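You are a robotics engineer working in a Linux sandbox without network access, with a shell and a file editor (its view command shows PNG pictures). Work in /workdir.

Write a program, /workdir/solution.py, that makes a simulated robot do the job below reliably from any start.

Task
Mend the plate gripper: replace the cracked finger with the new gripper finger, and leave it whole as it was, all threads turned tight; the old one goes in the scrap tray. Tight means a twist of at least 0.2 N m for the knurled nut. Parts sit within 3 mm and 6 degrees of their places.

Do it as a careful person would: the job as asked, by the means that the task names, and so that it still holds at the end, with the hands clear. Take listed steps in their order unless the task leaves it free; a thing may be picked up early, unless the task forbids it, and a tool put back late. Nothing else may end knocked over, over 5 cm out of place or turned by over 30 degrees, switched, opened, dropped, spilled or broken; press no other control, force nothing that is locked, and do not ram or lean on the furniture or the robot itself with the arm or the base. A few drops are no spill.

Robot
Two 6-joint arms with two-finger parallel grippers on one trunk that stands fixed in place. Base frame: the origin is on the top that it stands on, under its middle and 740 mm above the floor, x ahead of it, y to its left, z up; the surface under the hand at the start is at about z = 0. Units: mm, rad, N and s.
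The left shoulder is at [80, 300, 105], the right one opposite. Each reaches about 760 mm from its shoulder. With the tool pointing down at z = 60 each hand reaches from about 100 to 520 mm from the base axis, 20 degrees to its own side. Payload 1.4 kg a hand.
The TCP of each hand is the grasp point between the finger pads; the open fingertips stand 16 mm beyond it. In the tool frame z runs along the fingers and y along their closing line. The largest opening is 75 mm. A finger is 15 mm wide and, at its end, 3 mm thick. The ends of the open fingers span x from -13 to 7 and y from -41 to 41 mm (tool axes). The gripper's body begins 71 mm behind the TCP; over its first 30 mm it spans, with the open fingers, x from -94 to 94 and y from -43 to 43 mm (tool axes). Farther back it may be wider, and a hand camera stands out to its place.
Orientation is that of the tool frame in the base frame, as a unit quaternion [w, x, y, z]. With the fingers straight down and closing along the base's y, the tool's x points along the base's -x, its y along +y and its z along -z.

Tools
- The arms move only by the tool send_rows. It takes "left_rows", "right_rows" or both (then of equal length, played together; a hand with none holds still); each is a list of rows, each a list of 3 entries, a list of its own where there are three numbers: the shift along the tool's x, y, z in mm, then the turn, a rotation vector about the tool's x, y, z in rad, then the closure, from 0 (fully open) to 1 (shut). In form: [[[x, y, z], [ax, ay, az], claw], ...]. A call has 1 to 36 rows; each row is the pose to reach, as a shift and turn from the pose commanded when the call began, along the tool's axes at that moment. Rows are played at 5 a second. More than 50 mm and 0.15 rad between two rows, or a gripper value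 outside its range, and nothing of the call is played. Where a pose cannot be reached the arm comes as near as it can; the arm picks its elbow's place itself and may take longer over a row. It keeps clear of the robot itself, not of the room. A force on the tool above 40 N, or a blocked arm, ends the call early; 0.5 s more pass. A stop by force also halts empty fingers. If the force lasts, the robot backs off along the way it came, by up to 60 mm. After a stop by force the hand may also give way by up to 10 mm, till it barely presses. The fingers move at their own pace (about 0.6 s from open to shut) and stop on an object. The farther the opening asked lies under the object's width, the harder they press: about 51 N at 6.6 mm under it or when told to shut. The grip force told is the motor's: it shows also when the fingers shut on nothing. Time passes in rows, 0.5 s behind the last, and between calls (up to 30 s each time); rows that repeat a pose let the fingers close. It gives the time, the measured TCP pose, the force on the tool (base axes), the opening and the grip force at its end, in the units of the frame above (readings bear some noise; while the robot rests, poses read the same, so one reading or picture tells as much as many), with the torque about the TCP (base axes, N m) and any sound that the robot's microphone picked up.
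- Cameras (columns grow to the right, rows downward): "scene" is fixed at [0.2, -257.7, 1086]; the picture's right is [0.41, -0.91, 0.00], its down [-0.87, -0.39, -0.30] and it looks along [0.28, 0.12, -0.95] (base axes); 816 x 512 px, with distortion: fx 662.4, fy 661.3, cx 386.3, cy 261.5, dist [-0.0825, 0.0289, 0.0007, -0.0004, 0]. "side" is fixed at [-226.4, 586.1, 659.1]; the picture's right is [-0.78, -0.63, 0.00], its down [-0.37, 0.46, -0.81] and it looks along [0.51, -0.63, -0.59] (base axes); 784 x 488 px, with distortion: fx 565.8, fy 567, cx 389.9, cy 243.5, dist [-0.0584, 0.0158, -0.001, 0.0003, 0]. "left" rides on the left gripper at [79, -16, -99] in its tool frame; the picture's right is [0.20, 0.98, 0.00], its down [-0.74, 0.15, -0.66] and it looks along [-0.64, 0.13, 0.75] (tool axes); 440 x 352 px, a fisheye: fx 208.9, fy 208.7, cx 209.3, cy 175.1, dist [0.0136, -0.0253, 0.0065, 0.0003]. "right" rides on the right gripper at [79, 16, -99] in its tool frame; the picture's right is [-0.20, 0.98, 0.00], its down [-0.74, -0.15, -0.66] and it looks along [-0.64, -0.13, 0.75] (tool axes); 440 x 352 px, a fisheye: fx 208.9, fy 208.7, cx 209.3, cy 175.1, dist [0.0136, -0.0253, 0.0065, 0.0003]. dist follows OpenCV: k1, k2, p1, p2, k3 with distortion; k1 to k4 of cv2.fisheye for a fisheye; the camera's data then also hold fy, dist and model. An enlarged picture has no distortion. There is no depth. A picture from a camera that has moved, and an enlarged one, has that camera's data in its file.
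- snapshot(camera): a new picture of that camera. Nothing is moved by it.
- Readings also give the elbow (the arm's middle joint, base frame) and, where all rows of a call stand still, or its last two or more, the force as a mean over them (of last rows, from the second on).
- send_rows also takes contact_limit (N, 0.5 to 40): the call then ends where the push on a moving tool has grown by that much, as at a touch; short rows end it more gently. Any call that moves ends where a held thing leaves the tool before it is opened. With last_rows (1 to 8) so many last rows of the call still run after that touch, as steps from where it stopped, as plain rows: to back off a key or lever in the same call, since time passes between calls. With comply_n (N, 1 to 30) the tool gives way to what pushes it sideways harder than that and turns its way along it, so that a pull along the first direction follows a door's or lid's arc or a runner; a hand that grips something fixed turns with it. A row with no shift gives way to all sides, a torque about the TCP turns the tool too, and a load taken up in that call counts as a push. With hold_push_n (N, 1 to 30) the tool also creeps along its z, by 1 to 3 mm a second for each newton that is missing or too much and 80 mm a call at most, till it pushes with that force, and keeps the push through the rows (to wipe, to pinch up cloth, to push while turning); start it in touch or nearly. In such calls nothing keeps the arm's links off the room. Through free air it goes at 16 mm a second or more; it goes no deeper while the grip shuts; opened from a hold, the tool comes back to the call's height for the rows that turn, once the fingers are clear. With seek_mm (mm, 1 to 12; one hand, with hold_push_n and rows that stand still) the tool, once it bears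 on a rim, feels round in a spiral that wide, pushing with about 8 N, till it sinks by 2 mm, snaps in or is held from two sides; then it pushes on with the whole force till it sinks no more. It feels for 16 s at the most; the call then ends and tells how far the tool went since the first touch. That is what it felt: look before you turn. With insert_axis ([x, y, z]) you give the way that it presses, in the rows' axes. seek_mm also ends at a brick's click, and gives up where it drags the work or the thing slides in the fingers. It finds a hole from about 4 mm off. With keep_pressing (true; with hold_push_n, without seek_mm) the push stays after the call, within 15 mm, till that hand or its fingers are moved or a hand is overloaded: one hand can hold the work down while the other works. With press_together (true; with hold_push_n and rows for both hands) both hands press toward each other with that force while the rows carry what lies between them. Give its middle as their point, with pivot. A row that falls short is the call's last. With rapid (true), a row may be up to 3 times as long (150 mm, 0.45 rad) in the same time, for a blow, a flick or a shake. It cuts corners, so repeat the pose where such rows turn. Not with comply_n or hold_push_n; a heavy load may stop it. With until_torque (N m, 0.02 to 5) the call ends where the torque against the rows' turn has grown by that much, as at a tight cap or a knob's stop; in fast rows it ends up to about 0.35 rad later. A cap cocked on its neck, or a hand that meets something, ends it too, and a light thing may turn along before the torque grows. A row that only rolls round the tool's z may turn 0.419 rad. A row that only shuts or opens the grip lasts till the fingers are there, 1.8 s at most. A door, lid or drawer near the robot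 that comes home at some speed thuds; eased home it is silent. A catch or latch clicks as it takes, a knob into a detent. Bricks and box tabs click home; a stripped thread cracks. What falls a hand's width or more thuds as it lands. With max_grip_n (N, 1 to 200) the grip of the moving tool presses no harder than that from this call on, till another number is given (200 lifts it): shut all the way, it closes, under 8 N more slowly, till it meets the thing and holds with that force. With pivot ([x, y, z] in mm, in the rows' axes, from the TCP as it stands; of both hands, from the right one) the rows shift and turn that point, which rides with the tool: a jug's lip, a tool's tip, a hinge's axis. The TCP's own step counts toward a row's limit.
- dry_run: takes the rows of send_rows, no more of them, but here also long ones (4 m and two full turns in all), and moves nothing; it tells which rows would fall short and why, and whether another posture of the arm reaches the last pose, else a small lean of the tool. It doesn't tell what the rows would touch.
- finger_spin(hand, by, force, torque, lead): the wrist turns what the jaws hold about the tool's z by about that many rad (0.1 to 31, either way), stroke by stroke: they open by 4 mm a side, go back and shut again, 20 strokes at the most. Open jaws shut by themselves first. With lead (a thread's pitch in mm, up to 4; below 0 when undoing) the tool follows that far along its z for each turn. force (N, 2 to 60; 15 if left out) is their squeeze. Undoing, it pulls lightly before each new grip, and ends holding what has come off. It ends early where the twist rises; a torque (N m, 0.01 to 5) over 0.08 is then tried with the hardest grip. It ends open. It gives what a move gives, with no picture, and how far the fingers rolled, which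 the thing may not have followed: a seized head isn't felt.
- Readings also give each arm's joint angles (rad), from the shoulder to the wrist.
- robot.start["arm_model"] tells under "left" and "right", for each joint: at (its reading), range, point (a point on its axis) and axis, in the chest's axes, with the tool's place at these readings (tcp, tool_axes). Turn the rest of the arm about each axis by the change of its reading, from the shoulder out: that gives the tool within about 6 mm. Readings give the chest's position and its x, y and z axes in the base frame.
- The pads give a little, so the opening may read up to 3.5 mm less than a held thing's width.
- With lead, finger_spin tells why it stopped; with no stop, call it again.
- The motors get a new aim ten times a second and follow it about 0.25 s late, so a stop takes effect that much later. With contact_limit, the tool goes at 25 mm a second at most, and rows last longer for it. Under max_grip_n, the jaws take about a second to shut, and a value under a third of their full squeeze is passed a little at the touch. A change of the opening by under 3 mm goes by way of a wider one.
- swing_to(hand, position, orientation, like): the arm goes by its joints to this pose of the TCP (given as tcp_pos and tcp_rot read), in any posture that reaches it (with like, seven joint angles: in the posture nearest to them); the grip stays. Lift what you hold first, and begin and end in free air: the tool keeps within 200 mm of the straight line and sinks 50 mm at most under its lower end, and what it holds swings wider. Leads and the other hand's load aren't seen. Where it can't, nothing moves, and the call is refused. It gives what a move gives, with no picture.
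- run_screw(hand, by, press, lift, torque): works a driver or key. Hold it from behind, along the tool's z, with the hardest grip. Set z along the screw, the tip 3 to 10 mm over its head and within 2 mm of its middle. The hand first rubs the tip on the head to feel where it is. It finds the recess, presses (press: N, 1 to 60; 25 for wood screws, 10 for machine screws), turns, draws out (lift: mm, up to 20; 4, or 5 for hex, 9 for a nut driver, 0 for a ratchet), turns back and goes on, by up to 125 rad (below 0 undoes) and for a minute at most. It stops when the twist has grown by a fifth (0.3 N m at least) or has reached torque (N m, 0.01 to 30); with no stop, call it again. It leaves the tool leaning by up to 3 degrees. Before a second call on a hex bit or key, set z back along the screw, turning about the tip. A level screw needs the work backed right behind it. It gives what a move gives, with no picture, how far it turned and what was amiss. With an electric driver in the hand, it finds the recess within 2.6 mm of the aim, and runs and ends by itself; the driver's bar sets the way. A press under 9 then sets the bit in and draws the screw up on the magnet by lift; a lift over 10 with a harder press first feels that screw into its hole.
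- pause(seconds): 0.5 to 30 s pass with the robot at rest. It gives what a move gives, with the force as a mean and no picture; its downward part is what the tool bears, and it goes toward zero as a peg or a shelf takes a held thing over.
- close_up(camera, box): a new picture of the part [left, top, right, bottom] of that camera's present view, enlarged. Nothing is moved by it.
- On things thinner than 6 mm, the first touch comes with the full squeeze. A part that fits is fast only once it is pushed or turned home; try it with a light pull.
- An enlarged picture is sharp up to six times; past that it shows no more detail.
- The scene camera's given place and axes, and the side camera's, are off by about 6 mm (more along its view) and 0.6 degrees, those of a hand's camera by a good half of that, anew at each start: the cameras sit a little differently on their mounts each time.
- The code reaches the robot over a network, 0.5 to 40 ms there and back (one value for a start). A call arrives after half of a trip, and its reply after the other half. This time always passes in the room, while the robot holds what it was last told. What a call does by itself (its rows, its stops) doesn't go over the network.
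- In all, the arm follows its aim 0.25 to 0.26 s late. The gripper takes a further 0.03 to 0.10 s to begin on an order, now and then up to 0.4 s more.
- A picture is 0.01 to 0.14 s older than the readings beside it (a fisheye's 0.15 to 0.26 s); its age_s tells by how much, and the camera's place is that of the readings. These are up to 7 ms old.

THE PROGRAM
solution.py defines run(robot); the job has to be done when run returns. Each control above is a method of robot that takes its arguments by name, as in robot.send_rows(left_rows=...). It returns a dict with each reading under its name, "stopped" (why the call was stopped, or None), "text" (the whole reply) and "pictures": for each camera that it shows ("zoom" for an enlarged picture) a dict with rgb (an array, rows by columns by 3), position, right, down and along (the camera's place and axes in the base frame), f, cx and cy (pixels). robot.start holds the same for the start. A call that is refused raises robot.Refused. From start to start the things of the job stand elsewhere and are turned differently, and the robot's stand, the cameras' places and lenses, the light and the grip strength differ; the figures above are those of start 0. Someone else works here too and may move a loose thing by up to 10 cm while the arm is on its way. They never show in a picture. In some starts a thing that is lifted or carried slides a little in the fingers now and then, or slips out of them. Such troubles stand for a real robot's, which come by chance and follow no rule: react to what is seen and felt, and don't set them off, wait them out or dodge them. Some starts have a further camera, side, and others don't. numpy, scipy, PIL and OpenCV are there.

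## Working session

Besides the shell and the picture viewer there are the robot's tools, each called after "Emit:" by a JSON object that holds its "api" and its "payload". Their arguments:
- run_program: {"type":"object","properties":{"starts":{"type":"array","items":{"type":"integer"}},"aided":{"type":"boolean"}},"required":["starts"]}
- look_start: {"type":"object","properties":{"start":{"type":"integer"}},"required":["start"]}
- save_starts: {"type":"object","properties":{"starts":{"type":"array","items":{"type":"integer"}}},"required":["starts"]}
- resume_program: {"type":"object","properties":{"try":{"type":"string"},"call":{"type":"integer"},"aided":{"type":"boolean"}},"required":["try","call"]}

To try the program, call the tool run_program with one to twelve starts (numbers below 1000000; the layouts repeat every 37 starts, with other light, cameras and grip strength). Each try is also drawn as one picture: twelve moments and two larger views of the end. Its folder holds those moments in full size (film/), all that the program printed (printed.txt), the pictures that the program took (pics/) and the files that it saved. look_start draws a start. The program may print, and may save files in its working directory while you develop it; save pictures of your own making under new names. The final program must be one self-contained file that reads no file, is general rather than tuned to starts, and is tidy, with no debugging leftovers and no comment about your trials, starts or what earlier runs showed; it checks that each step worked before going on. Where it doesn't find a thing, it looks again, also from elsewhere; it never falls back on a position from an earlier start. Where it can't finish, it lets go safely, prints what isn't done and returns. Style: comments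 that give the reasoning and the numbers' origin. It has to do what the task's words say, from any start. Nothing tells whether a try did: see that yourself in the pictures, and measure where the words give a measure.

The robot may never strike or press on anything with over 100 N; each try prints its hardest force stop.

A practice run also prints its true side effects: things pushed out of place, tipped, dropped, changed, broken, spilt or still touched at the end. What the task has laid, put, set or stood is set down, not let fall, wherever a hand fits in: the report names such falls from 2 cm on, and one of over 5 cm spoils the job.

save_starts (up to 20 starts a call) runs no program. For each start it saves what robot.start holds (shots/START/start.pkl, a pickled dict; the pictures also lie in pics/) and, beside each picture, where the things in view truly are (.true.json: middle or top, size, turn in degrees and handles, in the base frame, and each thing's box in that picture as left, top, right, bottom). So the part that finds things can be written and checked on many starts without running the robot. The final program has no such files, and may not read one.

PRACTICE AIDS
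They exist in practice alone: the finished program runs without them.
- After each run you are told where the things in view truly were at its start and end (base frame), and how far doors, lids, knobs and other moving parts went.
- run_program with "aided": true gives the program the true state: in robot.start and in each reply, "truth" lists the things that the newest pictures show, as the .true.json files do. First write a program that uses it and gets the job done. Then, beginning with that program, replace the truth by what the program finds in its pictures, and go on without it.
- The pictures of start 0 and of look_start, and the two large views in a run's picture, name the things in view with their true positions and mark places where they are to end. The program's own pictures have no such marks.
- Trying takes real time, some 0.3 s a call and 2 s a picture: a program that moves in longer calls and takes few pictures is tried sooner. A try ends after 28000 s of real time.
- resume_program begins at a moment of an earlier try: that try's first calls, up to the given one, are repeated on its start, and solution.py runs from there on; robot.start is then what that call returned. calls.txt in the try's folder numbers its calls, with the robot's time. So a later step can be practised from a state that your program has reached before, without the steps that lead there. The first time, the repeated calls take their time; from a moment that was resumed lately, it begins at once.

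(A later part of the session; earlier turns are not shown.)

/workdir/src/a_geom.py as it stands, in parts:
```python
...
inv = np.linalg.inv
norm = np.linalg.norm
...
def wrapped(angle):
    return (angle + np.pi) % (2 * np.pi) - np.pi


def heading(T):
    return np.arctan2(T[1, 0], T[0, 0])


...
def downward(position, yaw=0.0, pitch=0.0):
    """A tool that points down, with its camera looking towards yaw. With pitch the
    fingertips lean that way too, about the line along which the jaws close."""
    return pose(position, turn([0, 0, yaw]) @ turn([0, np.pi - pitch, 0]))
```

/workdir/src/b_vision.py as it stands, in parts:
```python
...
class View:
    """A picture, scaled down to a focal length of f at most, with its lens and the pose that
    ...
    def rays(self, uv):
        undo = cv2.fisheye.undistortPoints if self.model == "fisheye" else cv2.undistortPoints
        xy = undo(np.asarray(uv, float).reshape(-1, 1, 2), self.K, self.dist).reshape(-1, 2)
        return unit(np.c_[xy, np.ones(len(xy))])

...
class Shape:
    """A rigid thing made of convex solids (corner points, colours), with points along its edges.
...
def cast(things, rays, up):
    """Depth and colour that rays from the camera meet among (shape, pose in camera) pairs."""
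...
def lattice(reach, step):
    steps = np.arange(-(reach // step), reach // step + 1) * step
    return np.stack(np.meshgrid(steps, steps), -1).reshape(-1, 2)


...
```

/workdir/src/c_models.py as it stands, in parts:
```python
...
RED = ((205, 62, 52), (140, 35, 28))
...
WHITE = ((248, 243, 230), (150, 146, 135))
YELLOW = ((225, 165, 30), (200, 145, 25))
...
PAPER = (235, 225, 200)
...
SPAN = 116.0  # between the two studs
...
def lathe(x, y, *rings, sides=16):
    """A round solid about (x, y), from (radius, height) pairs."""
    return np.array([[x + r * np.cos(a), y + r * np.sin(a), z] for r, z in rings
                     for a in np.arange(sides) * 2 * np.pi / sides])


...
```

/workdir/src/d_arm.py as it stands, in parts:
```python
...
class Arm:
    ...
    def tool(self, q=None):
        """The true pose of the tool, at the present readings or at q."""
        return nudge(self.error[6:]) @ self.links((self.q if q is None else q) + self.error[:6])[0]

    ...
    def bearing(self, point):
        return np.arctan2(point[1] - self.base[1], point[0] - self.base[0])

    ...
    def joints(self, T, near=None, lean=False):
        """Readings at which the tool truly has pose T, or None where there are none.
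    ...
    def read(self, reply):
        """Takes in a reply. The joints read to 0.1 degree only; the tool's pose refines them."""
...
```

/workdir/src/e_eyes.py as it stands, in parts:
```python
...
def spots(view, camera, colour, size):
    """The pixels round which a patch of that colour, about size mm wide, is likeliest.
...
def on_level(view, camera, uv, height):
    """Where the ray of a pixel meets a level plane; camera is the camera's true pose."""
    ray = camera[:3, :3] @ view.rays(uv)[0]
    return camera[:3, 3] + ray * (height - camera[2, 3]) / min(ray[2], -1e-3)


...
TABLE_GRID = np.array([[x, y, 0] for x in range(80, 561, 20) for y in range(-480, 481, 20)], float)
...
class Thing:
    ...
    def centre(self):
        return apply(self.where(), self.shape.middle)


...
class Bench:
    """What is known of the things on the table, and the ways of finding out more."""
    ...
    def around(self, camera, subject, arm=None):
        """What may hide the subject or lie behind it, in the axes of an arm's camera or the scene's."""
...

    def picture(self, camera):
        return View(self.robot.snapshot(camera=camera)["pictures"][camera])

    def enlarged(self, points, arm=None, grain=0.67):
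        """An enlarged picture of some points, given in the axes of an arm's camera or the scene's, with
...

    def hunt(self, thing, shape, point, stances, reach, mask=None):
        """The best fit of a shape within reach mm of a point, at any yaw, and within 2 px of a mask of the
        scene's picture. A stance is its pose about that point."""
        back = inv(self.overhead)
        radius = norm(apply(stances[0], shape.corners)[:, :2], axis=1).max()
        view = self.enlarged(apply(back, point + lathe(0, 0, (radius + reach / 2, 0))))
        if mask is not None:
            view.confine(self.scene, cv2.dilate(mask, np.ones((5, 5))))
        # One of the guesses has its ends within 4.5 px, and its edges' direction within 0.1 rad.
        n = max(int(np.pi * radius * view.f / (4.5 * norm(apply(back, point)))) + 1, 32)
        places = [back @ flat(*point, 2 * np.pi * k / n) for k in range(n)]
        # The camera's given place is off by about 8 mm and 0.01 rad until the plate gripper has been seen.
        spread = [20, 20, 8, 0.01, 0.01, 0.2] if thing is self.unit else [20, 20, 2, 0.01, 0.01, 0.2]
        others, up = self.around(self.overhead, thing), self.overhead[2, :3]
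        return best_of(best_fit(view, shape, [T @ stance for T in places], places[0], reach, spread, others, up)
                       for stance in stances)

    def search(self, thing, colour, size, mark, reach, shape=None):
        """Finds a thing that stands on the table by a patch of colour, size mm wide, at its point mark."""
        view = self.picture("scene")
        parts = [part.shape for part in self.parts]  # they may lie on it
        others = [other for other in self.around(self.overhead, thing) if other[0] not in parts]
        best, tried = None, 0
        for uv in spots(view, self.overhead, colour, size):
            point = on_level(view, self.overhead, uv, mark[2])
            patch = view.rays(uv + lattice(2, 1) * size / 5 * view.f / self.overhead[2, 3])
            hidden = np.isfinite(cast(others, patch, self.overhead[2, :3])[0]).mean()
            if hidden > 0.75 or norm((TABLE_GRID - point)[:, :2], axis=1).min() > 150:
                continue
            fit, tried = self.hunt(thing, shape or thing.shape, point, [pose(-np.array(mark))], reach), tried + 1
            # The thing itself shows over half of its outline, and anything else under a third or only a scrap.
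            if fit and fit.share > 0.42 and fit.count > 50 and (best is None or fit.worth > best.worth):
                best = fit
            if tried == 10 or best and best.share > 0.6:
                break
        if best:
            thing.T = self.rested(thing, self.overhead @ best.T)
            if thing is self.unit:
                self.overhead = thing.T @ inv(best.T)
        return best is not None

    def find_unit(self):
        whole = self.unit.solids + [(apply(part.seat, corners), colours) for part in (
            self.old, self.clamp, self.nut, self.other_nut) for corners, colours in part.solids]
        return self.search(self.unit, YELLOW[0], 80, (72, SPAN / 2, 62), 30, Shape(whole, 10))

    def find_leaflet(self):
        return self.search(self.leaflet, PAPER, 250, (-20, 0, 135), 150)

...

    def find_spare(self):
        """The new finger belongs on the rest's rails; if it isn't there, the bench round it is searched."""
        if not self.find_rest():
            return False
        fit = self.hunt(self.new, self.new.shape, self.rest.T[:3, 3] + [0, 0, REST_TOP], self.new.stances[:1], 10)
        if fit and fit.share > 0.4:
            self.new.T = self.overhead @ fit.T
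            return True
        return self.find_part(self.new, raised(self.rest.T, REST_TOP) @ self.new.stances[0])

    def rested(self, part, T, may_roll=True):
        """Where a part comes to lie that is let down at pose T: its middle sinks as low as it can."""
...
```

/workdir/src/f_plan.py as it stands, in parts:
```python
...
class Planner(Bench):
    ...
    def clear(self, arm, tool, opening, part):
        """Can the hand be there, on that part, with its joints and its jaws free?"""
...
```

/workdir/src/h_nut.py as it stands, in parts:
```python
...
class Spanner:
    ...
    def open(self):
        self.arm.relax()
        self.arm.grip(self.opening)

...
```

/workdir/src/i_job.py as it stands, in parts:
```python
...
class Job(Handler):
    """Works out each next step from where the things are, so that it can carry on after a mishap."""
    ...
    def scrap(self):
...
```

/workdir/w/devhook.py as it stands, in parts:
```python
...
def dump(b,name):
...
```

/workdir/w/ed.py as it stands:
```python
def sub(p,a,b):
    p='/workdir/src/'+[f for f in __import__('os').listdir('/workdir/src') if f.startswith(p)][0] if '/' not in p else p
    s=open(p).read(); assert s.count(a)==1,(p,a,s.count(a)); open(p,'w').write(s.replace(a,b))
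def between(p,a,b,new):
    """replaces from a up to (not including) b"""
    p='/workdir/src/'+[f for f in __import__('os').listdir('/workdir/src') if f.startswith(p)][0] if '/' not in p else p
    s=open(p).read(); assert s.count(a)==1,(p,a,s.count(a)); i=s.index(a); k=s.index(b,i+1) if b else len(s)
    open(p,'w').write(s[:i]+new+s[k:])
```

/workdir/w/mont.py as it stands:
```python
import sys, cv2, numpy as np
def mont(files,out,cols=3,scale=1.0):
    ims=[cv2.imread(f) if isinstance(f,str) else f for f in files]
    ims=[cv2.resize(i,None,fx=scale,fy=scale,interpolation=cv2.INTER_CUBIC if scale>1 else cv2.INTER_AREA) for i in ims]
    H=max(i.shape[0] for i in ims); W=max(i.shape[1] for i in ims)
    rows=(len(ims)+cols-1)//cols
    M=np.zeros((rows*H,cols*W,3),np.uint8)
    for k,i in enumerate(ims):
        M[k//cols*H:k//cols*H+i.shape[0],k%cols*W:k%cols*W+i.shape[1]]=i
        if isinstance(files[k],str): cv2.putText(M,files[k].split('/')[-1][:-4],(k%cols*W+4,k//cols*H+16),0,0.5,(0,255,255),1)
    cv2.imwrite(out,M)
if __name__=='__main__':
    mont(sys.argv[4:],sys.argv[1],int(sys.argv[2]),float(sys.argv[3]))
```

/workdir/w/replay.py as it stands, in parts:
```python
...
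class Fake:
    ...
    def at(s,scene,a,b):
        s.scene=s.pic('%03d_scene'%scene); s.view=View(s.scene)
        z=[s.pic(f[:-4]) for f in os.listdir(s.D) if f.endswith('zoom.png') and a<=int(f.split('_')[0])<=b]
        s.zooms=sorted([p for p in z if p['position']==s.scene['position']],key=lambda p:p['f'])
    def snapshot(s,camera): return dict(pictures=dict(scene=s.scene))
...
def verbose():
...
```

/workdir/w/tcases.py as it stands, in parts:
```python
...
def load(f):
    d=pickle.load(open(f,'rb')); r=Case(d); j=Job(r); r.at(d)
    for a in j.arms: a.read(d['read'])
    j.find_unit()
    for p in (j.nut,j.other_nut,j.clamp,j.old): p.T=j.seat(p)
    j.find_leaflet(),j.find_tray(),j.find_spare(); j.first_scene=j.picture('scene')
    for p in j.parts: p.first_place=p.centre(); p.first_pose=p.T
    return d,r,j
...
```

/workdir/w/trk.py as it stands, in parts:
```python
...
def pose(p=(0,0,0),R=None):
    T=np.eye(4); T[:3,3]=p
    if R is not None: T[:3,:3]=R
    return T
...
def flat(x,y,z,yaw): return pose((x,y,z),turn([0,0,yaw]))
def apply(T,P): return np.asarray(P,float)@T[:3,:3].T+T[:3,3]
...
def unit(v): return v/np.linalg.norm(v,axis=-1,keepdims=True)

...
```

View /tmp/m.png

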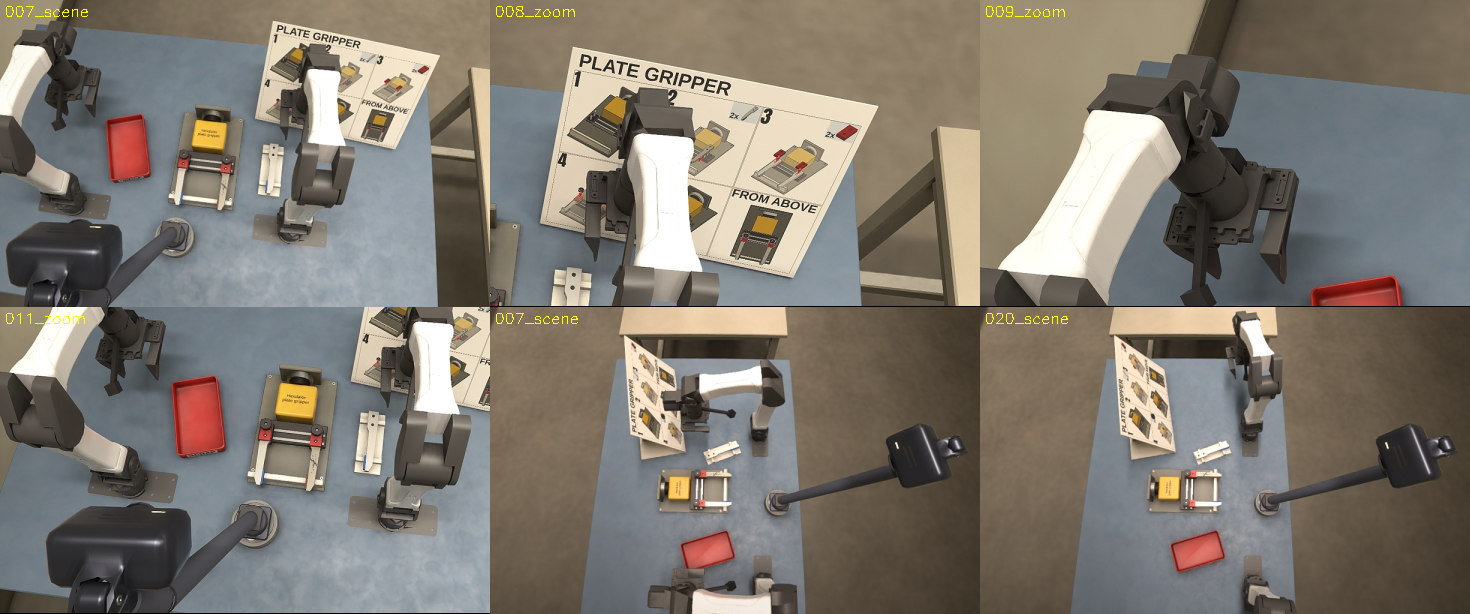

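```bash
cd /workdir && sed -n 1,20p src/b_vision.py; sed -n 66,300p src/b_vision.py; grep -n "PAPER\|^TABLE" src/c_models.py
```

```text
# ---------------------------------------------------------------- edge fitting

class View:
    """A picture, scaled down to a focal length of f at most, with its lens and the pose that
    the robot gives for its camera."""

    def __init__(self, picture, f=np.inf):
        self.f = min(f, picture["f"])
        scale = self.f / picture["f"]
        self.rgb = cv2.resize(picture["rgb"], None, fx=scale, fy=scale, interpolation=cv2.INTER_AREA)
        cx, cy = (np.array([picture["cx"], picture["cy"]]) + 0.5) * scale - 0.5
        self.K = np.array([[self.f, 0, cx], [0, picture.get("fy", picture["f"]) * scale, cy], [0, 0, 1]])
        self.model = picture.get("model")
        self.dist = np.array(picture.get("dist", np.zeros(5)), float)
        axes = np.array([picture["right"], picture["down"], picture["along"]]).T
        self.pose = pose(picture["position"], Rotation.from_matrix(axes).as_matrix())
        self.slopes, self.mask = {}, 1

    def pixels(self, P):


class Shape:
    """A rigid thing made of convex solids (corner points, colours), with points along its edges.
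    A glossy one mirrors what is around it, so its edges may show as steps of any colour."""

    def __init__(self, solids, spacing=3.0, glossy=False):
        self.glossy = glossy
        self.planes, self.balls, points, ways = [], [], [], []
        self.colours = np.array([colours for _, colours in solids], float)
        self.corners = np.vstack([corners for corners, _ in solids])
        for corners, _ in solids:
            hull = ConvexHull(corners)
            faces = hull.equations
            self.planes.append(faces[np.unique(faces.round(4) + 0.0, axis=0, return_index=True)[1]])
            self.balls.append(((corners.max(0) + corners.min(0)) / 2, norm(np.ptp(corners, axis=0)) / 2))
            for face, neighbours in enumerate(hull.neighbors):
                for k, other in enumerate(neighbours):
                    a, b = corners[np.delete(hull.simplices[face], k)]
                    if other > face and faces[face, :3] @ faces[other, :3] < 0.9999 and norm(b - a) > 0.3:
                        n = max(1, round(norm(b - a) / spacing))
                        points += [a + (b - a) * (i + 0.5) / n for i in range(n)]
                        ways += [unit(b - a)] * n
        self.points, self.ways = np.array(points), np.array(ways)
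        self.middle = (self.corners.max(0) + self.corners.min(0)) / 2
        # Points well inside each solid that is more than a spot.
        self.cores = [(corners + corners.mean(0)) / 2 for corners, _ in solids if np.ptp(corners, axis=0).min() > 1]

    def room(self, points, far):
        """How near the nearest of some points comes, up to far; a little too near at corners."""
        for planes, (centre, radius) in zip(self.planes, self.balls):
            near = points[((points - centre) ** 2).sum(1) < max(radius + far, 0) ** 2]
            if len(near):
                far = min(far, (near @ planes[:, :3].T + planes[:, 3]).max(1).min())
        return far


def cast(things, rays, up):
    """Depth and colour that rays from the camera meet among (shape, pose in camera) pairs."""
    depth = np.full(len(rays), np.inf)
    colour = np.tile(np.array(TABLE, float), (len(rays), 1))
    for shape, T in things:
        origin, ways, top = inv(T)[:3, 3], rays @ T[:3, :3], up @ T[:3, :3]
        for planes, (centre, radius), colours in zip(shape.planes, shape.balls, shape.colours):
            along = ways @ (centre - origin)
            near = np.flatnonzero(((centre - origin) @ (centre - origin) - along ** 2 < radius ** 2)
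                                  & (along - radius < depth))
            if not len(near):
                continue
            facing = ways[near] @ planes[:, :3].T
            facing[np.abs(facing) < 1e-9] = 1e-9
            reach = -(planes[:, :3] @ origin + planes[:, 3]) / facing
            entries = np.where(facing < 0, reach, -np.inf)
            entry, leave = entries.max(1), np.where(facing > 0, reach, np.inf).min(1)
            hit = (0 < entry) & (entry < np.minimum(leave, depth[near]))
            depth[near[hit]] = entry[hit]
            sideways = planes[entries[hit].argmax(1), :3] @ top < 0.6
            colour[near[hit]] = colours[sideways.astype(int)]
    return depth, colour


class Outline:
    """The edge points of a shape that a view should show, with the colour step across each."""

    def __init__(self, view, shape, T, others, up):
        self.view, self.glossy = view, shape.glossy
        P = apply(T, shape.points)
        seen = np.flatnonzero(view.shows(view.pixels(P)) & (P[:, 2] > 10))
        P, ways = P[seen], shape.ways[seen] @ T[:3, :3].T
        distance, rays = norm(P, axis=1), unit(P)
        across = np.cross(rays, ways)
        end_on = norm(across, axis=1) < 0.25
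        across = unit(across)

        def sides(which, angle):
            offset = angle * across[which]
            depth, colour = cast([(shape, T)] + others,
                                 unit(np.vstack([rays[which] - offset, rays[which] + offset])), up)
            return depth.reshape(2, -1), np.log(colour + DARK_LEVEL).reshape(2, -1, 3)

        depth, colour = sides(slice(None), 0.05 / distance[:, None])
        step = colour[1] - colour[0]
        keep = np.flatnonzero((np.abs(depth.min(0) - distance) < 1) & (norm(step, axis=1) > 0.25) & ~end_on)
        # A face under 1.5 px wide blurs into the next one and would shift the edge.
        keep = keep[np.abs(sides(keep, 1.5 / view.f)[1] - colour[:, keep]).sum((0, 2)) < 0.4]
        self.points = shape.points[seen[keep]]
        self.step, self.size = unit(step[keep]), norm(step[keep], axis=1)
        uv = view.pixels(P[keep])
        normals = unit(view.pixels(P[keep] + 0.1 * ways[keep]) - uv)[:, ::-1] * [-1, 1]
        side = ((view.pixels(P[keep] + 0.1 * across[keep]) - uv) * normals).sum(1)
        self.normals = normals * np.sign(side)[:, None]

    def strength(self, uv, blur, which=slice(None)):
        """How well the picture shows each point's step at its row of pixels uv."""
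        uv, normals = uv.astype(np.float32), self.normals[which]
        gx, gy = [cv2.remap(g, uv[..., 0], uv[..., 1], cv2.INTER_LINEAR) for g in self.view.slope(blur)]
        nx, ny = normals[:, :1, None], normals[:, 1:, None]
        across, along = gx * nx + gy * ny, gy * nx - gx * ny
        if self.glossy:
            return norm(across, axis=-1) - norm(along, axis=-1)
        step = self.step[which, None]
        return (across * step).sum(-1) - 0.5 * np.abs((along * step).sum(-1))

    def some(self, most):
        return np.linspace(0, len(self.points) - 1, min(len(self.points), most)).astype(int)

    def score(self, uv, blur, which):
        """The mean strength for each column of uv, capped so that no single edge decides."""
        return np.clip(self.strength(uv, blur, which), -0.15, 0.4).mean(0)

    def match(self, T, reach, blur):
        """Looks for each step within reach pixels across its edge; keeps places and weights."""
        uv = self.view.pixels(apply(T, self.points))
        offsets = np.arange(-reach - 1, reach + 1.01, 0.5)
        s = self.strength(uv[:, None] + offsets[None, :, None] * self.normals[:, None], blur)
        mid = s[:, 1:-1]
        peak = (mid >= s[:, :-2]) & (mid > s[:, 2:]) & (mid > 0.06)
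        worth = peak * np.minimum(mid / self.size[:, None], 0.6) * np.exp(-0.5 * (offsets[1:-1] / reach) ** 2)
        best, row = worth.argmax(1) + 1, np.arange(len(s))
        a, b, c = s[row, best - 1], s[row, best], s[row, best + 1]
        offset = offsets[best] + 0.5 * np.clip(0.5 * (a - c) / np.minimum(a - 2 * b + c, -1e-6), -1, 1)
        self.found = uv + offset[:, None] * self.normals
        self.weight = (worth.max(1) > 0) * np.clip(b / 0.25, 0, 1)

    def misfit(self, T):
        return ((self.view.pixels(apply(T, self.points)) - self.found) * self.normals).sum(1)


def tone(rgb, dull=1.0):
    """Log colour, with that share of its brightness taken out."""
    logs = np.log(np.asarray(rgb, np.float32) + DARK_LEVEL)
    return logs - dull * logs.mean(-1, keepdims=True)


def discord(view, shape, T, others, up):
    """How far the picture's hue is from a shape's own, in the worst of its solids. Light and glare make up to 1."""
    worst = 0.0
    for core in shape.cores:
        P = apply(T, core)
        uv, (depth, colour) = view.pixels(P), cast([(shape, T)], unit(P), up)
        seen = view.shows(uv) & (depth < cast(others, unit(P), up)[0])
        if seen.sum() > 3:
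            columns, rows = uv[seen].round().astype(int).T
            shown, own = view.rgb[rows, columns].astype(float), colour[seen]
            own = tone(own * np.minimum(2 * shown.sum(1) / own.sum(1), 1)[:, None])  # deep shade dulls any hue
            off = norm(tone(shown) - own, axis=1)
            worst = max(worst, np.median(off / (0.3 + 0.2 * norm(own, axis=1))))
    return worst


def lattice(reach, step):
    steps = np.arange(-(reach // step), reach // step + 1) * step
    return np.stack(np.meshgrid(steps, steps), -1).reshape(-1, 2)


def slide(outline, T, angle, rolls=(0,), scales=(1,)):
    """For a camera that is turned by up to that angle: the pose whose outline fits best."""
    view = outline.view
    blur = 2.0 if angle * view.f < 45 else 3.0
    which, shifts = outline.some(300), lattice(angle * view.f, blur)
    centre = apply(T, outline.points).mean(0)
    best = -np.inf
    for roll in rolls:
        for scale in scales:
            trial = pose(centre * scale, turn(unit(centre) * roll)) @ pose(-centre) @ T
            score = outline.score(view.pixels(apply(trial, outline.points[which]))[:, None] + shifts, blur, which)
            if score.max() > best:
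                best, chosen, shift = score.max(), trial, shifts[score.argmax()]
    a, b = view.rays([view.pixels(centre), view.pixels(centre) + shift])
    return pose(rotation=turn(np.cross(a, b))) @ chosen


def sweep(outline, T, level, reach, blur=3.0):
    """For a thing that lies up to reach mm aside on a level (two axes): the best score and pose."""
    which = outline.some(120)
    shifts = lattice(reach, blur * norm(T[:3, 3]) / outline.view.f) @ level
    score = outline.score(outline.view.pixels(apply(T, outline.points[which])[:, None] + shifts), blur, which)
    return score.max(), pose(shifts[score.argmax()]) @ T


class Fit:
    """The pose of a shape in a camera, fitted to the edges in one or more of its views.

    T is the first guess and prior the pose that is expected, within spread (three shifts and
    three turns, in the axes of frame). others are the things around it and up is the vertical.
    All are in camera axes. share tells how much of the outline was found, info how firmly the
    edges fix the pose, and worth ranks fits: a wrong pose may show more edges, but it misses more of them.
    A glossy shape's edges say nothing of its colours; hued tells whether they are right.
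    """

    def __init__(self, views, shape, T, prior, spread, frame, others, up):
        self.share, self.count, self.info = 0.0, 0, np.zeros((6, 6))
        scaled = adjoint(inv(frame) @ prior) / np.array(spread)[:, None]
        firmness = scaled.T @ scaled
        for reach in (8, 8, 5, 3, 2):
            self.outlines = [o for o in (Outline(v, shape, T, others, up) for v in views) if len(o.points) > 5]
            if not self.outlines:
                break
            for outline in self.outlines:
                outline.match(T, reach, max(0.8, reach / 4))
            scale = max(0.35, reach / 4)
            found = np.concatenate([o.weight for o in self.outlines])
            for _ in range(4):
                r = self.misfit(T)
                J = np.stack([(self.misfit(T @ nudge(1e-4 * e)) - r) / 1e-4 for e in np.eye(6)], 1)
                # Far matches count little, and neighbours on one edge share about two thirds of their error.
                weight = 0.3 * found / (1 + (r / scale) ** 2) ** 2 / scale ** 2
                self.info = J.T @ (J * weight[:, None])
                pull = J.T @ (weight * r) + firmness @ twist(inv(prior) @ T)
                T = T @ nudge(-np.linalg.solve(self.info + firmness, pull))
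            self.good = (found > 0) & (np.abs(self.misfit(T)) < 1)
            self.share, self.count = self.good.mean(), self.good.sum()
        self.T, self.worth = T, self.count * self.share ** 3
        self.hued = not shape.glossy or discord(views[0], shape, T, others, up) < 1

    def misfit(self, T):
        return np.concatenate([o.misfit(T) for o in self.outlines])


def best_of(fits):
    return max(filter(None, fits), key=lambda fit: (fit.hued, fit.worth), default=None)


def best_fit(view, shape, guesses, frame, reach, spread, others, up, prior=None, most=4):
    """Tries each guess up to reach mm aside along the x and y of frame, and fits the best few."""
    outlines = [(Outline(view, shape, T, others, up), T) for T in guesses]
    trials = [sweep(outline, T, frame[:3, :2].T, reach) for outline, T in outlines if len(outline.points) > 15]
    starts = [T for _, T in sorted(trials, key=lambda trial: -trial[0])[:most]] + [prior] * (prior is not None)
    return best_of(Fit([view], shape, T, T if prior is None else prior, spread, frame, others, up) for T in starts)
6:TABLE = (120, 142, 165)
18:PAPER = (235, 225, 200)
120:    return [(np.array(board, float), (PAPER, PAPER)), (np.array(stand, float), (TABLE, TABLE))]
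```

```bash
cd /workdir && cat w/off.py; ls shots/10 shots/10/pics; python3 -c "
import json;d=json.load(open('/workdir/shots/10/pics/000_scene.true.json'));print([t for t in (d if isinstance(d,list) else d.get('things',d)) if 'leaf' in str(t)])"
cat > w/t80.py <<'E'
import sys
exec(open('/workdir/w/replay.py').read())
def leaf_truth(layout):
    for f in glob.glob('/workdir/shots/%d/pics/*.true.json'%layout):
        d=json.load(open(f))
        for t in (d if isinstance(d,list) else d.get('things',d)):
            if t['name']=='leaflet': return t
def setup(run):
    n=int(run.split('start')[1]); r=Fake('/workdir/runs/'+run+'/pics',n%37); j=Job(r)
    for a in j.arms: a.q=a.joints(flat(*a.base,a.bearing(a.tool()[:3,3]))@downward((220,0,135)))
    r.at(5,5,6); j.find_unit(); r.at(7,7,9)
    return r,j,leaf_truth(n%37)
if __name__=='__main__' and len(sys.argv)>1:
  verbose()
  for run in sys.argv[1:]:
    r,j,t=setup(run); v=r.view
    print(run,t); print([on_level(v,j.overhead,uv,135).round() for uv in spots(v,j.overhead,PAPER,250)])
    print(j.find_leaflet(), j.leaflet.T is not None and (j.leaflet.centre().round(),np.degrees(heading(j.leaflet.T))))
E
python3 w/t80.py 062_start1072 & python3 w/t80.py 062_start1083 062_start1082; wait
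```

```text
import glob,pickle,sys,json
sys.path.insert(0,'/workdir/w')
for f in sorted(glob.glob('/workdir/src/[a-z]_*.py')): exec(open(f).read())
np.set_printoptions(linewidth=200,suppress=True,precision=2)
from mont import mont
def log(run): return pickle.load(open(f'/workdir/runs/{run}/log.pkl','rb'))
def view_of(L,i): return View(list(L[i][2]['pictures'].values())[0])
def draw(view,pts,scale=2,im=None,col=(0,255,0),r=12):
    if im is None: im=cv2.resize(view.rgb[...,::-1],None,fx=scale,fy=scale,interpolation=cv2.INTER_CUBIC)
    for p in view.pixels(pts):
        if abs(p).max()<5000: cv2.circle(im,tuple(np.round(((p+.5)*scale-.5)*16).astype(int)),r,col,-1,cv2.LINE_AA,4)
    return im
def overlay(fit,scale=2):
    ims=[];k=0
    for o in fit.outlines:
        P=apply(fit.T,o.points); g=fit.good[k:k+len(P)]; k+=len(P)
        ims.append(draw(o.view,P[~g],scale,draw(o.view,P[g],scale),(255,0,255)))
    return ims
def shot(s):
    st=pickle.load(open(f'/workdir/shots/{s}/start.pkl','rb'))
    return st
shots/10:
pics
start.pkl

shots/10/pics:
000_left.json
000_left.png
000_left.true.json
000_right.json
000_right.png
000_right.true.json
000_scene.json
000_scene.png
000_scene.true.json
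000_side.json
000_side.png
000_side.true.json
[{'name': 'leaflet', 'centre': [511.0, -404.0, 133.0], 'size': [420.0, 193.0, 265.0], 'yaw': -79.0, 'tilt': 0, 'foot_top_z': [0.0, 265.0], 'box': [392, -2, 668, 210]}]
 hunt [381. -46.  62.] -> [314. -43.  52.] head -0 roll 0 slope -1 share 0.79/371 hued 1
062_start1083 {'name': 'leaflet', 'centre': [511.0, -404.0, 133.0], 'size': [420.0, 193.0, 265.0], 'yaw': -79.0, 'tilt': 0, 'foot_top_z': [0.0, 265.0], 'box': [443, 131, 789, 466]}
[array([ 492., -783.,  135.]), array([115., 320., 135.]), array([1175., -705.,  135.])]
False False
 hunt [278. -51.  62.] -> [220. -51.  38.] head -0 roll -0 slope 0 share 0.78/418 hued 1
062_start1072 {'name': 'leaflet', 'centre': [451.0, -390.0, 133.0], 'size': [420.0, 193.0, 265.0], 'yaw': -96.0, 'tilt': 0, 'foot_top_z': [0.0, 265.0], 'box': [272, 52, 456, 257]}
[array([ 557., -584.,  135.]), array([532., 533., 135.]), array([ 97., 331., 135.])]
 hunt [ 557. -584.  135.] -> [ 433. -462.  136.] head -7 roll 0 slope -1 share 0.55/53 hued 1
 hunt [532. 533. 135.] -> [539. 624. 134.] head 90 roll 0 slope 0 share 0.47/7 hued 1
 hunt [ 97. 331. 135.] -> [ 56. 461. 132.] head -59 roll -0 slope 1 share 0.38/24 hued 1
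True (array([ 432., -462.,  134.]), np.float64(-6.670329170106282))Traceback (most recent call last):
  File "/workdir/w/t80.py", line 16, in <module>
    r,j,t=setup(run); v=r.view
          ~~~~~^^^^^
  File "/workdir/w/t80.py", line 11, in setup
    r.at(5,5,6); j.find_unit(); r.at(7,7,9)
    ~~~~^^^^^^^
  File "<string>", line 11, in at
  File "<string>", line 9, in pic
FileNotFoundError: [Errno 2] No such file or directory: '/workdir/runs/062_start1082/pics/005_scene.json'
```

```bash
cd /workdir && cat > w/t81.py <<'E'
# leaflet data set from the saved tries
import sys
exec(open('/workdir/w/replay.py').read())
def leaf_truth(layout):
    for f in glob.glob('/workdir/shots/%d/pics/*.true.json'%layout):
        for t in json.load(open(f)):
            if t['name']=='leaflet': return t
def runs():
    seen={}
    for d in sorted(glob.glob('/workdir/runs/0[4-6]*_start*'),reverse=True):
        n=int(d.split('start')[1]); sc=sorted(int(os.path.basename(f).split('_')[0]) for f in glob.glob(d+'/pics/*_scene.png'))
        if n not in seen and len(sc)>3 and sc[2]<12 and leaf_truth(n%37): seen[n]=(d,n,sc)
    return list(seen.values())
def setup(d,n,sc):
    r=Fake(d+'/pics',n%37); j=Job(r)
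    for a in j.arms: a.q=a.joints(flat(*a.base,a.bearing(a.tool()[:3,3]))@downward((220,0,135)))
    f='/tmp/unit_%s.pkl'%os.path.basename(d)
    if not os.path.exists(f):
        r.at(sc[1],sc[1],sc[2]); j.find_unit(); pickle.dump((j.unit.T,j.overhead),open(f,'wb'))
    j.unit.T,j.overhead=pickle.load(open(f,'rb')); r.at(sc[2],sc[2],sc[3])
    return r,j,leaf_truth(n%37)
if sys.argv[0].endswith('t81.py'):
  R=runs(); print(len(R))
  for d,n,sc in R[int(sys.argv[1])::2]:
    r,j,t=setup(d,n,sc); v=r.view; c=np.array(t['centre'])
    e=[[int(np.abs(on_level(v,j.overhead,uv,135)-c)[:2].max()) for uv in spots(v,j.overhead,PAPER,s)][:6] for s in (250,120)]
    if min(e[0]+[999])>110 or min(e[1]+[999])>170: print(os.path.basename(d),e,flush=True)
E
time (OMP_NUM_THREADS=1 python3 w/t81.py 0 & OMP_NUM_THREADS=1 python3 w/t81.py 1; wait); python3 - <<'E'
import glob,json
for l in range(37):
    for f in glob.glob('/workdir/shots/%d/pics/000_scene.true.json'%l):
        for t in json.load(open(f)):
            if t['name']=='leaflet': print(l,t['centre'][:2],t['yaw'],end='; ')
E
```

```text
Traceback (most recent call last):
  File "/workdir/w/t81.py", line 23, in <module>
    R=runs(); print(len(R))
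  File "/workdir/w/t81.py", line 12, in runs
    if n not in seen and len(sc)>3 and sc[2]<12 and leaf_truth(n%37): seen[n]=(d,n,sc)
                                                    ~~~~~~~~~~^^^^^^
  File "/workdir/w/t81.py", line 7, in leaf_truth
    if t['name']=='leaflet': return t
       ~^^^^^^^^
TypeError: string indices must be integers, not 'str'
Traceback (most recent call last):
  File "/workdir/w/t81.py", line 23, in <module>
    R=runs(); print(len(R))
  File "/workdir/w/t81.py", line 12, in runs
    if n not in seen and len(sc)>3 and sc[2]<12 and leaf_truth(n%37): seen[n]=(d,n,sc)
                                                    ~~~~~~~~~~^^^^^^
  File "/workdir/w/t81.py", line 7, in leaf_truth
    if t['name']=='leaflet': return t
       ~^^^^^^^^
TypeError: string indices must be integers, not 'str'

real	0m0.537s
user	0m0.861s
sys	0m0.089s
Traceback (most recent call last):
  File "<stdin>", line 5, in <module>
TypeError: string indices must be integers, not 'str'
```

```bash
cd /workdir && sed -i "s/for t in json.load(open(f)):/for t in json.load(open(f))['things']:/" w/t81.py
time (OMP_NUM_THREADS=1 python3 w/t81.py 0 & OMP_NUM_THREADS=1 python3 w/t81.py 1; wait); python3 - <<'E'
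import glob,json
for l in range(37):
    for f in glob.glob('/workdir/shots/%d/pics/000_scene.true.json'%l):
        for t in json.load(open(f))['things']:
            if t['name']=='leaflet': print(l,t['centre'][:2],t['yaw'],end='; ')
E
```

```text
36
062_start1083 [[379, 723, 664], [394, 389, 63, 169, 382, 368]]
062_start1072 [[194, 923, 721], [366, 145, 937, 175, 340, 718]]
061_start1070 [[568, 106, 635], [504, 493, 549, 173, 192, 353]]
36
057_start1052 [[117, 963], [117, 1014, 367, 154, 688, 277]]
0 [559.0, -326.0] -80.0; 1 [600.0, -306.0] -93.0; 2 [595.0, -216.0] -96.0; 3 [453.0, 511.0] 32.0; 4 [555.0, -344.0] -78.0; 5 [610.0, -230.0] -84.0; 6 [600.0, -250.0] -85.0; 8 [562.0, -344.0] -98.0; 9 [575.0, -224.0] -95.0; 10 [511.0, -404.0] -79.0; 11 [531.0, -111.0] -103.0; 12 [511.0, -367.0] -100.0; 13 [512.0, -318.0] -93.0; 14 [521.0, -353.0] -89.0; 15 [552.0, -282.0] -80.0; 16 [515.0, -337.0] -98.0; 17 [581.0, -366.0] -86.0; 18 [586.0, -241.0] -98.0; 19 [569.0, -259.0] -96.0; 20 [560.0, -354.0] -83.0; 21 [529.0, -362.0] -92.0; 22 [528.0, -241.0] -102.0; 23 [543.0, -344.0] -98.0; 24 [433.0, -341.0] -94.0; 25 [576.0, -373.0] -103.0; 26 [541.0, -309.0] -105.0; 27 [613.0, -271.0] -95.0; 28 [453.0, -179.0] -100.0; 29 [553.0, -371.0] -97.0; 30 [512.0, -319.0] -95.0; 31 [582.0, -287.0] -86.0; 32 [610.0, -180.0] -97.0; 33 [560.0, -338.0] -71.0; 34 [454.0, -328.0] -101.0; 35 [509.0, -106.0] -111.0; 36 [451.0, -390.0] -96.0; real	1m6.809s
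user	2m5.845s
sys	0m1.687s
```

```bash
cd /workdir && python3 - <<'E'
exec(open('w/ed.py').read())
sub('e_','''    def picture(self, camera):
        return View(self.robot.snapshot(camera=camera)["pictures"][camera])
''','''    def picture(self, camera, f=np.inf):
        return View(self.robot.snapshot(camera=camera)["pictures"][camera], f)
''')
sub('e_','''    def hunt(self, thing, shape, point, stances, reach, mask=None):''','''    def hunt(self, thing, shape, point, stances, reach, mask=None, view=None):''')
sub('e_','''        view = self.enlarged(apply(back, point + lathe(0, 0, (radius + reach / 2, 0))))
''','''        view = view or self.enlarged(apply(back, point + lathe(0, 0, (radius + reach / 2, 0))))
''')
s=open('src/e_eyes.py').read()
a=s.index('    def search(self'); b=s.index('    def find_spare')
s=s[:a]+'''    def patches(self, thing, colour, size, height):
        """Points at that height over the table where a patch of colour, size mm wide, is no other known thing's."""
        view = self.picture("scene")
        parts = [part.shape for part in self.parts]  # they may lie on it
        others = [other for other in self.around(self.overhead, thing) if other[0] not in parts]
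        for uv in spots(view, self.overhead, colour, size):
            point = on_level(view, self.overhead, uv, height)
            patch = view.rays(uv + lattice(2, 1) * size / 5 * view.f / self.overhead[2, 3])
            hidden = np.isfinite(cast(others, patch, self.overhead[2, :3])[0]).mean()
            if hidden <= 0.75 and norm((TABLE_GRID - point)[:, :2], axis=1).min() < 150:
                yield point

    def search(self, thing, points, mark, reach, shape=None):
        """Finds a thing that stands on the table, its point mark within reach mm of one of some points."""
        best = None
        for point in islice(points, 10):
            fit = self.hunt(thing, shape or thing.shape, point, [pose(-np.array(mark))], reach)
            # The thing itself shows over half of its outline, and anything else under a third or only a scrap.
            if fit and fit.share > 0.42 and fit.count > 50 and (best is None or fit.worth > best.worth):
                best = fit
            if best and best.share > 0.6:
                break
        if best:
            thing.T = self.rested(thing, self.overhead @ best.T)
            if thing is self.unit:
                self.overhead = thing.T @ inv(best.T)
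        return best is not None

    def find_unit(self):
        whole = self.unit.solids + [(apply(part.seat, corners), colours) for part in (
            self.old, self.clamp, self.nut, self.other_nut) for corners, colours in part.solids]
        housings = self.patches(self.unit, YELLOW[0], 80, 62)
        return self.search(self.unit, housings, (72, SPAN / 2, 62), 30, Shape(whole, 10))

    def find_leaflet(self):
        """The furniture round the table has the paper's colour too. But the leaflet is so large that its
        outline can be tried all over the table, square by square, in a picture with pixels 4 mm wide."""
        coarse = self.picture("scene", self.overhead[2, 3] / 4)
        fits = [self.hunt(self.leaflet, self.leaflet.shape, np.r_[x, y, 0], [np.eye(4)], 170, view=coarse)
                for x in (220, 540) for y in (-480, -160, 160, 480)]
        likeliest = sorted(filter(None, fits), key=lambda fit: -fit.worth)[:3]
        return self.search(self.leaflet, [np.r_[(self.overhead @ fit.T)[:2, 3], 0] for fit in likeliest], (0, 0, 0), 30)

    def find_tray(self):
        return self.search(self.tray, self.patches(self.tray, RED[0], 110, 15), (0, 0, 15), 40)

    def find_rest(self):
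        return self.search(self.rest, self.patches(self.rest, WHITE[0], 60, 5), (0, 0, 5), 45)

'''+s[b:]
open('src/e_eyes.py','w').write(s)
E
cat > w/t82.py <<'E'
exec(open('/workdir/w/t81.py').read())
cv2.setNumThreads(1)
h=Bench.hunt; H=[]
def hunt(s,th,*a,**k):
    f=h(s,th,*a,**k); H.append((f,'view' in k)); return f
Bench.hunt=hunt
R=runs()
if len(sys.argv)>2: R=[x for x in R if str(x[1]) in sys.argv[2:]]
for d,n,sc in R[int(sys.argv[1])::2]:
    r,j,t=setup(d,n,sc); H.clear(); t0=time.time(); ok=j.find_leaflet()
    co=sorted([f for f,c in H if c and f],key=lambda f:-f.worth)[:4]
    err=lambda f:int(norm((j.overhead@f.T)[:2,3]-t['centre'][:2]))
    print(n,ok and ((j.leaflet.centre()-t['centre'])[:2].round().tolist(),round(np.degrees(wrapped(heading(j.leaflet.T)-np.radians(t['yaw']+90))))),'coarse',' '.join('%.2f/%d@%d'%(f.share,f.count,err(f)) for f in co),'fine',['%.2f/%d'%(f.share,f.count) for f,c in H if not c and f],'%.0fs'%(time.time()-t0),flush=True)
E
export OMP_NUM_THREADS=1; time (python3 w/t82.py 0 > /tmp/o0 & python3 w/t82.py 1 >/tmp/o1; wait); cat /tmp/o0 /tmp/o1
```

```text
1083 ([-16.0, 2.0], -1) coarse 0.97/113@15 0.55/61@267 0.46/52@82 0.36/46@409 fine ['0.93/82'] 4s
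1081 ([6.0, -7.0], 0) coarse 1.00/131@9 0.51/59@101 0.34/35@374 0.31/27@226 fine ['0.99/112'] 4s
1078 ([10.0, 19.0], 0) coarse 0.99/135@21 0.40/56@100 0.41/46@784 0.40/48@502 fine ['0.98/133'] 5s
1076 ([-0.0, -8.0], 0) coarse 1.00/118@7 0.70/76@112 0.35/51@671 0.30/37@481 fine ['1.00/118'] 5s
1074 ([-5.0, 9.0], 0) coarse 1.00/131@11 1.00/131@10 0.47/55@872 0.42/52@529 fine ['1.00/132'] 5s
1072 ([-10.0, -2.0], -1) coarse 1.00/127@9 0.61/42@172 0.46/43@386 0.32/31@757 fine ['0.98/110'] 4s
1070 ([-0.0, -1.0], 0) coarse 0.98/111@0 0.98/111@0 0.38/40@413 0.34/49@372 fine ['1.00/90'] 5s
1068 ([2.0, -11.0], 0) coarse 1.00/87@10 0.43/25@419 0.34/39@288 0.35/23@754 fine ['0.99/85'] 4s
1065 ([1.0, -4.0], 0) coarse 0.93/114@4 0.53/49@280 0.46/58@103 0.29/37@439 fine ['1.00/110'] 5s
1063 ([2.0, -22.0], 0) coarse 1.00/132@21 1.00/132@22 0.58/32@347 0.34/50@380 fine ['0.99/117'] 5s
1060 ([7.0, -7.0], -1) coarse 0.98/114@8 0.39/57@70 0.37/41@98 0.35/47@403 fine ['0.98/112'] 5s
1058 ([-7.0, 3.0], 0) coarse 0.99/128@7 0.38/43@244 0.41/29@300 0.38/33@127 fine ['0.99/102'] 4s
1050 ([-10.0, 5.0], 2) coarse 0.99/126@11 0.48/39@128 0.38/44@373 0.36/52@626 fine ['0.99/100'] 4s
1039 ([-6.0, -1.0], 0) coarse 0.99/114@5 0.63/64@113 0.43/48@692 0.42/24@1031 fine ['0.98/114'] 5s
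1057 ([-6.0, -4.0], 0) coarse 0.99/97@6 0.94/32@657 0.69/40@893 0.53/55@113 fine ['0.98/97'] 5s
1056 ([-14.0, -5.0], 0) coarse 1.00/133@14 0.60/71@105 0.42/48@477 0.45/32@195 fine ['0.99/132'] 5s
1054 ([1.0, 1.0], 0) coarse 0.98/81@3 0.57/24@253 0.62/15@307 0.47/33@384 fine ['1.00/85'] 4s
1051 ([1.0, 13.0], 1) coarse 1.00/130@13 0.71/45@348 0.40/40@116 0.37/46@363 fine ['0.95/123'] 4s
1082 ([9.0, 3.0], 0) coarse 1.00/124@10 0.38/47@494 0.39/26@579 0.31/44@176 fine ['0.99/103'] 4s
1079 ([-5.0, -6.0], 0) coarse 1.00/126@7 0.40/53@116 0.48/31@570 0.33/35@236 fine ['0.99/110'] 4s
1077 ([-11.0, 1.0], 0) coarse 0.96/140@11 0.42/55@108 0.37/42@595 0.32/12@824 fine ['0.87/127'] 5s
1075 ([4.0, 23.0], 0) coarse 1.00/103@23 0.41/37@277 0.39/37@458 0.40/26@168 fine ['0.98/108'] 4s
1073 ([-9.0, 20.0], 0) coarse 0.89/85@22 0.88/84@21 0.47/48@454 0.47/40@604 fine ['0.92/88'] 4s
1071 ([1.0, 7.0], 0) coarse 1.00/94@8 0.55/54@115 0.47/41@228 0.41/38@664 fine ['0.98/94'] 4s
1069 ([3.0, -6.0], 0) coarse 0.94/122@5 0.94/122@5 0.42/47@385 0.26/29@267 fine ['1.00/130'] 4s
1066 ([-3.0, -0.0], 0) coarse 1.00/121@3 1.00/121@3 0.41/42@408 0.34/39@362 fine ['1.00/112'] 4s
1064 ([-3.0, -1.0], 0) coarse 1.00/67@3 0.53/37@212 0.67/16@285 0.37/37@185 fine ['0.91/63'] 4s
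1062 ([3.0, -7.0], -1) coarse 0.95/80@7 0.62/70@444 0.42/54@618 0.38/40@807 fine ['0.96/81'] 4s
1059 ([-3.0, -1.0], 1) coarse 0.99/129@3 0.53/42@374 0.44/35@123 0.33/31@614 fine ['1.00/113'] 4s
1053 ([-15.0, -7.0], 0) coarse 1.00/132@16 0.49/35@148 0.41/33@436 0.36/38@429 fine ['0.99/112'] 4s
1047 ([4.0, 2.0], 1) coarse 0.98/62@5 0.82/23@333 0.79/22@333 0.51/44@128 fine ['0.98/65'] 4s
1030 ([-9.0, 15.0], 0) coarse 0.99/130@17 0.75/18@869 0.46/53@103 0.35/26@532 fine ['0.99/109'] 4s
1024 ([8.0, -2.0], 0) coarse 1.00/131@9 0.59/63@919 0.56/63@470 0.46/46@820 fine ['0.98/130'] 5s
1055 ([-5.0, -4.0], 0) coarse 0.84/98@6 0.49/42@389 0.38/54@567 0.37/39@270 fine ['0.92/130'] 4s
1052 ([8.0, 7.0], 0) coarse 0.98/128@10 0.98/127@11 0.53/41@286 0.76/13@820 fine ['0.99/104'] 4s
1049 False coarse 0.96/44@7 0.73/33@185 0.45/51@404 0.30/26@328 fine ['0.96/45', '0.75/33', '0.38/38'] 6s
real	1m25.898s
user	2m41.867s
sys	0m1.614s
```

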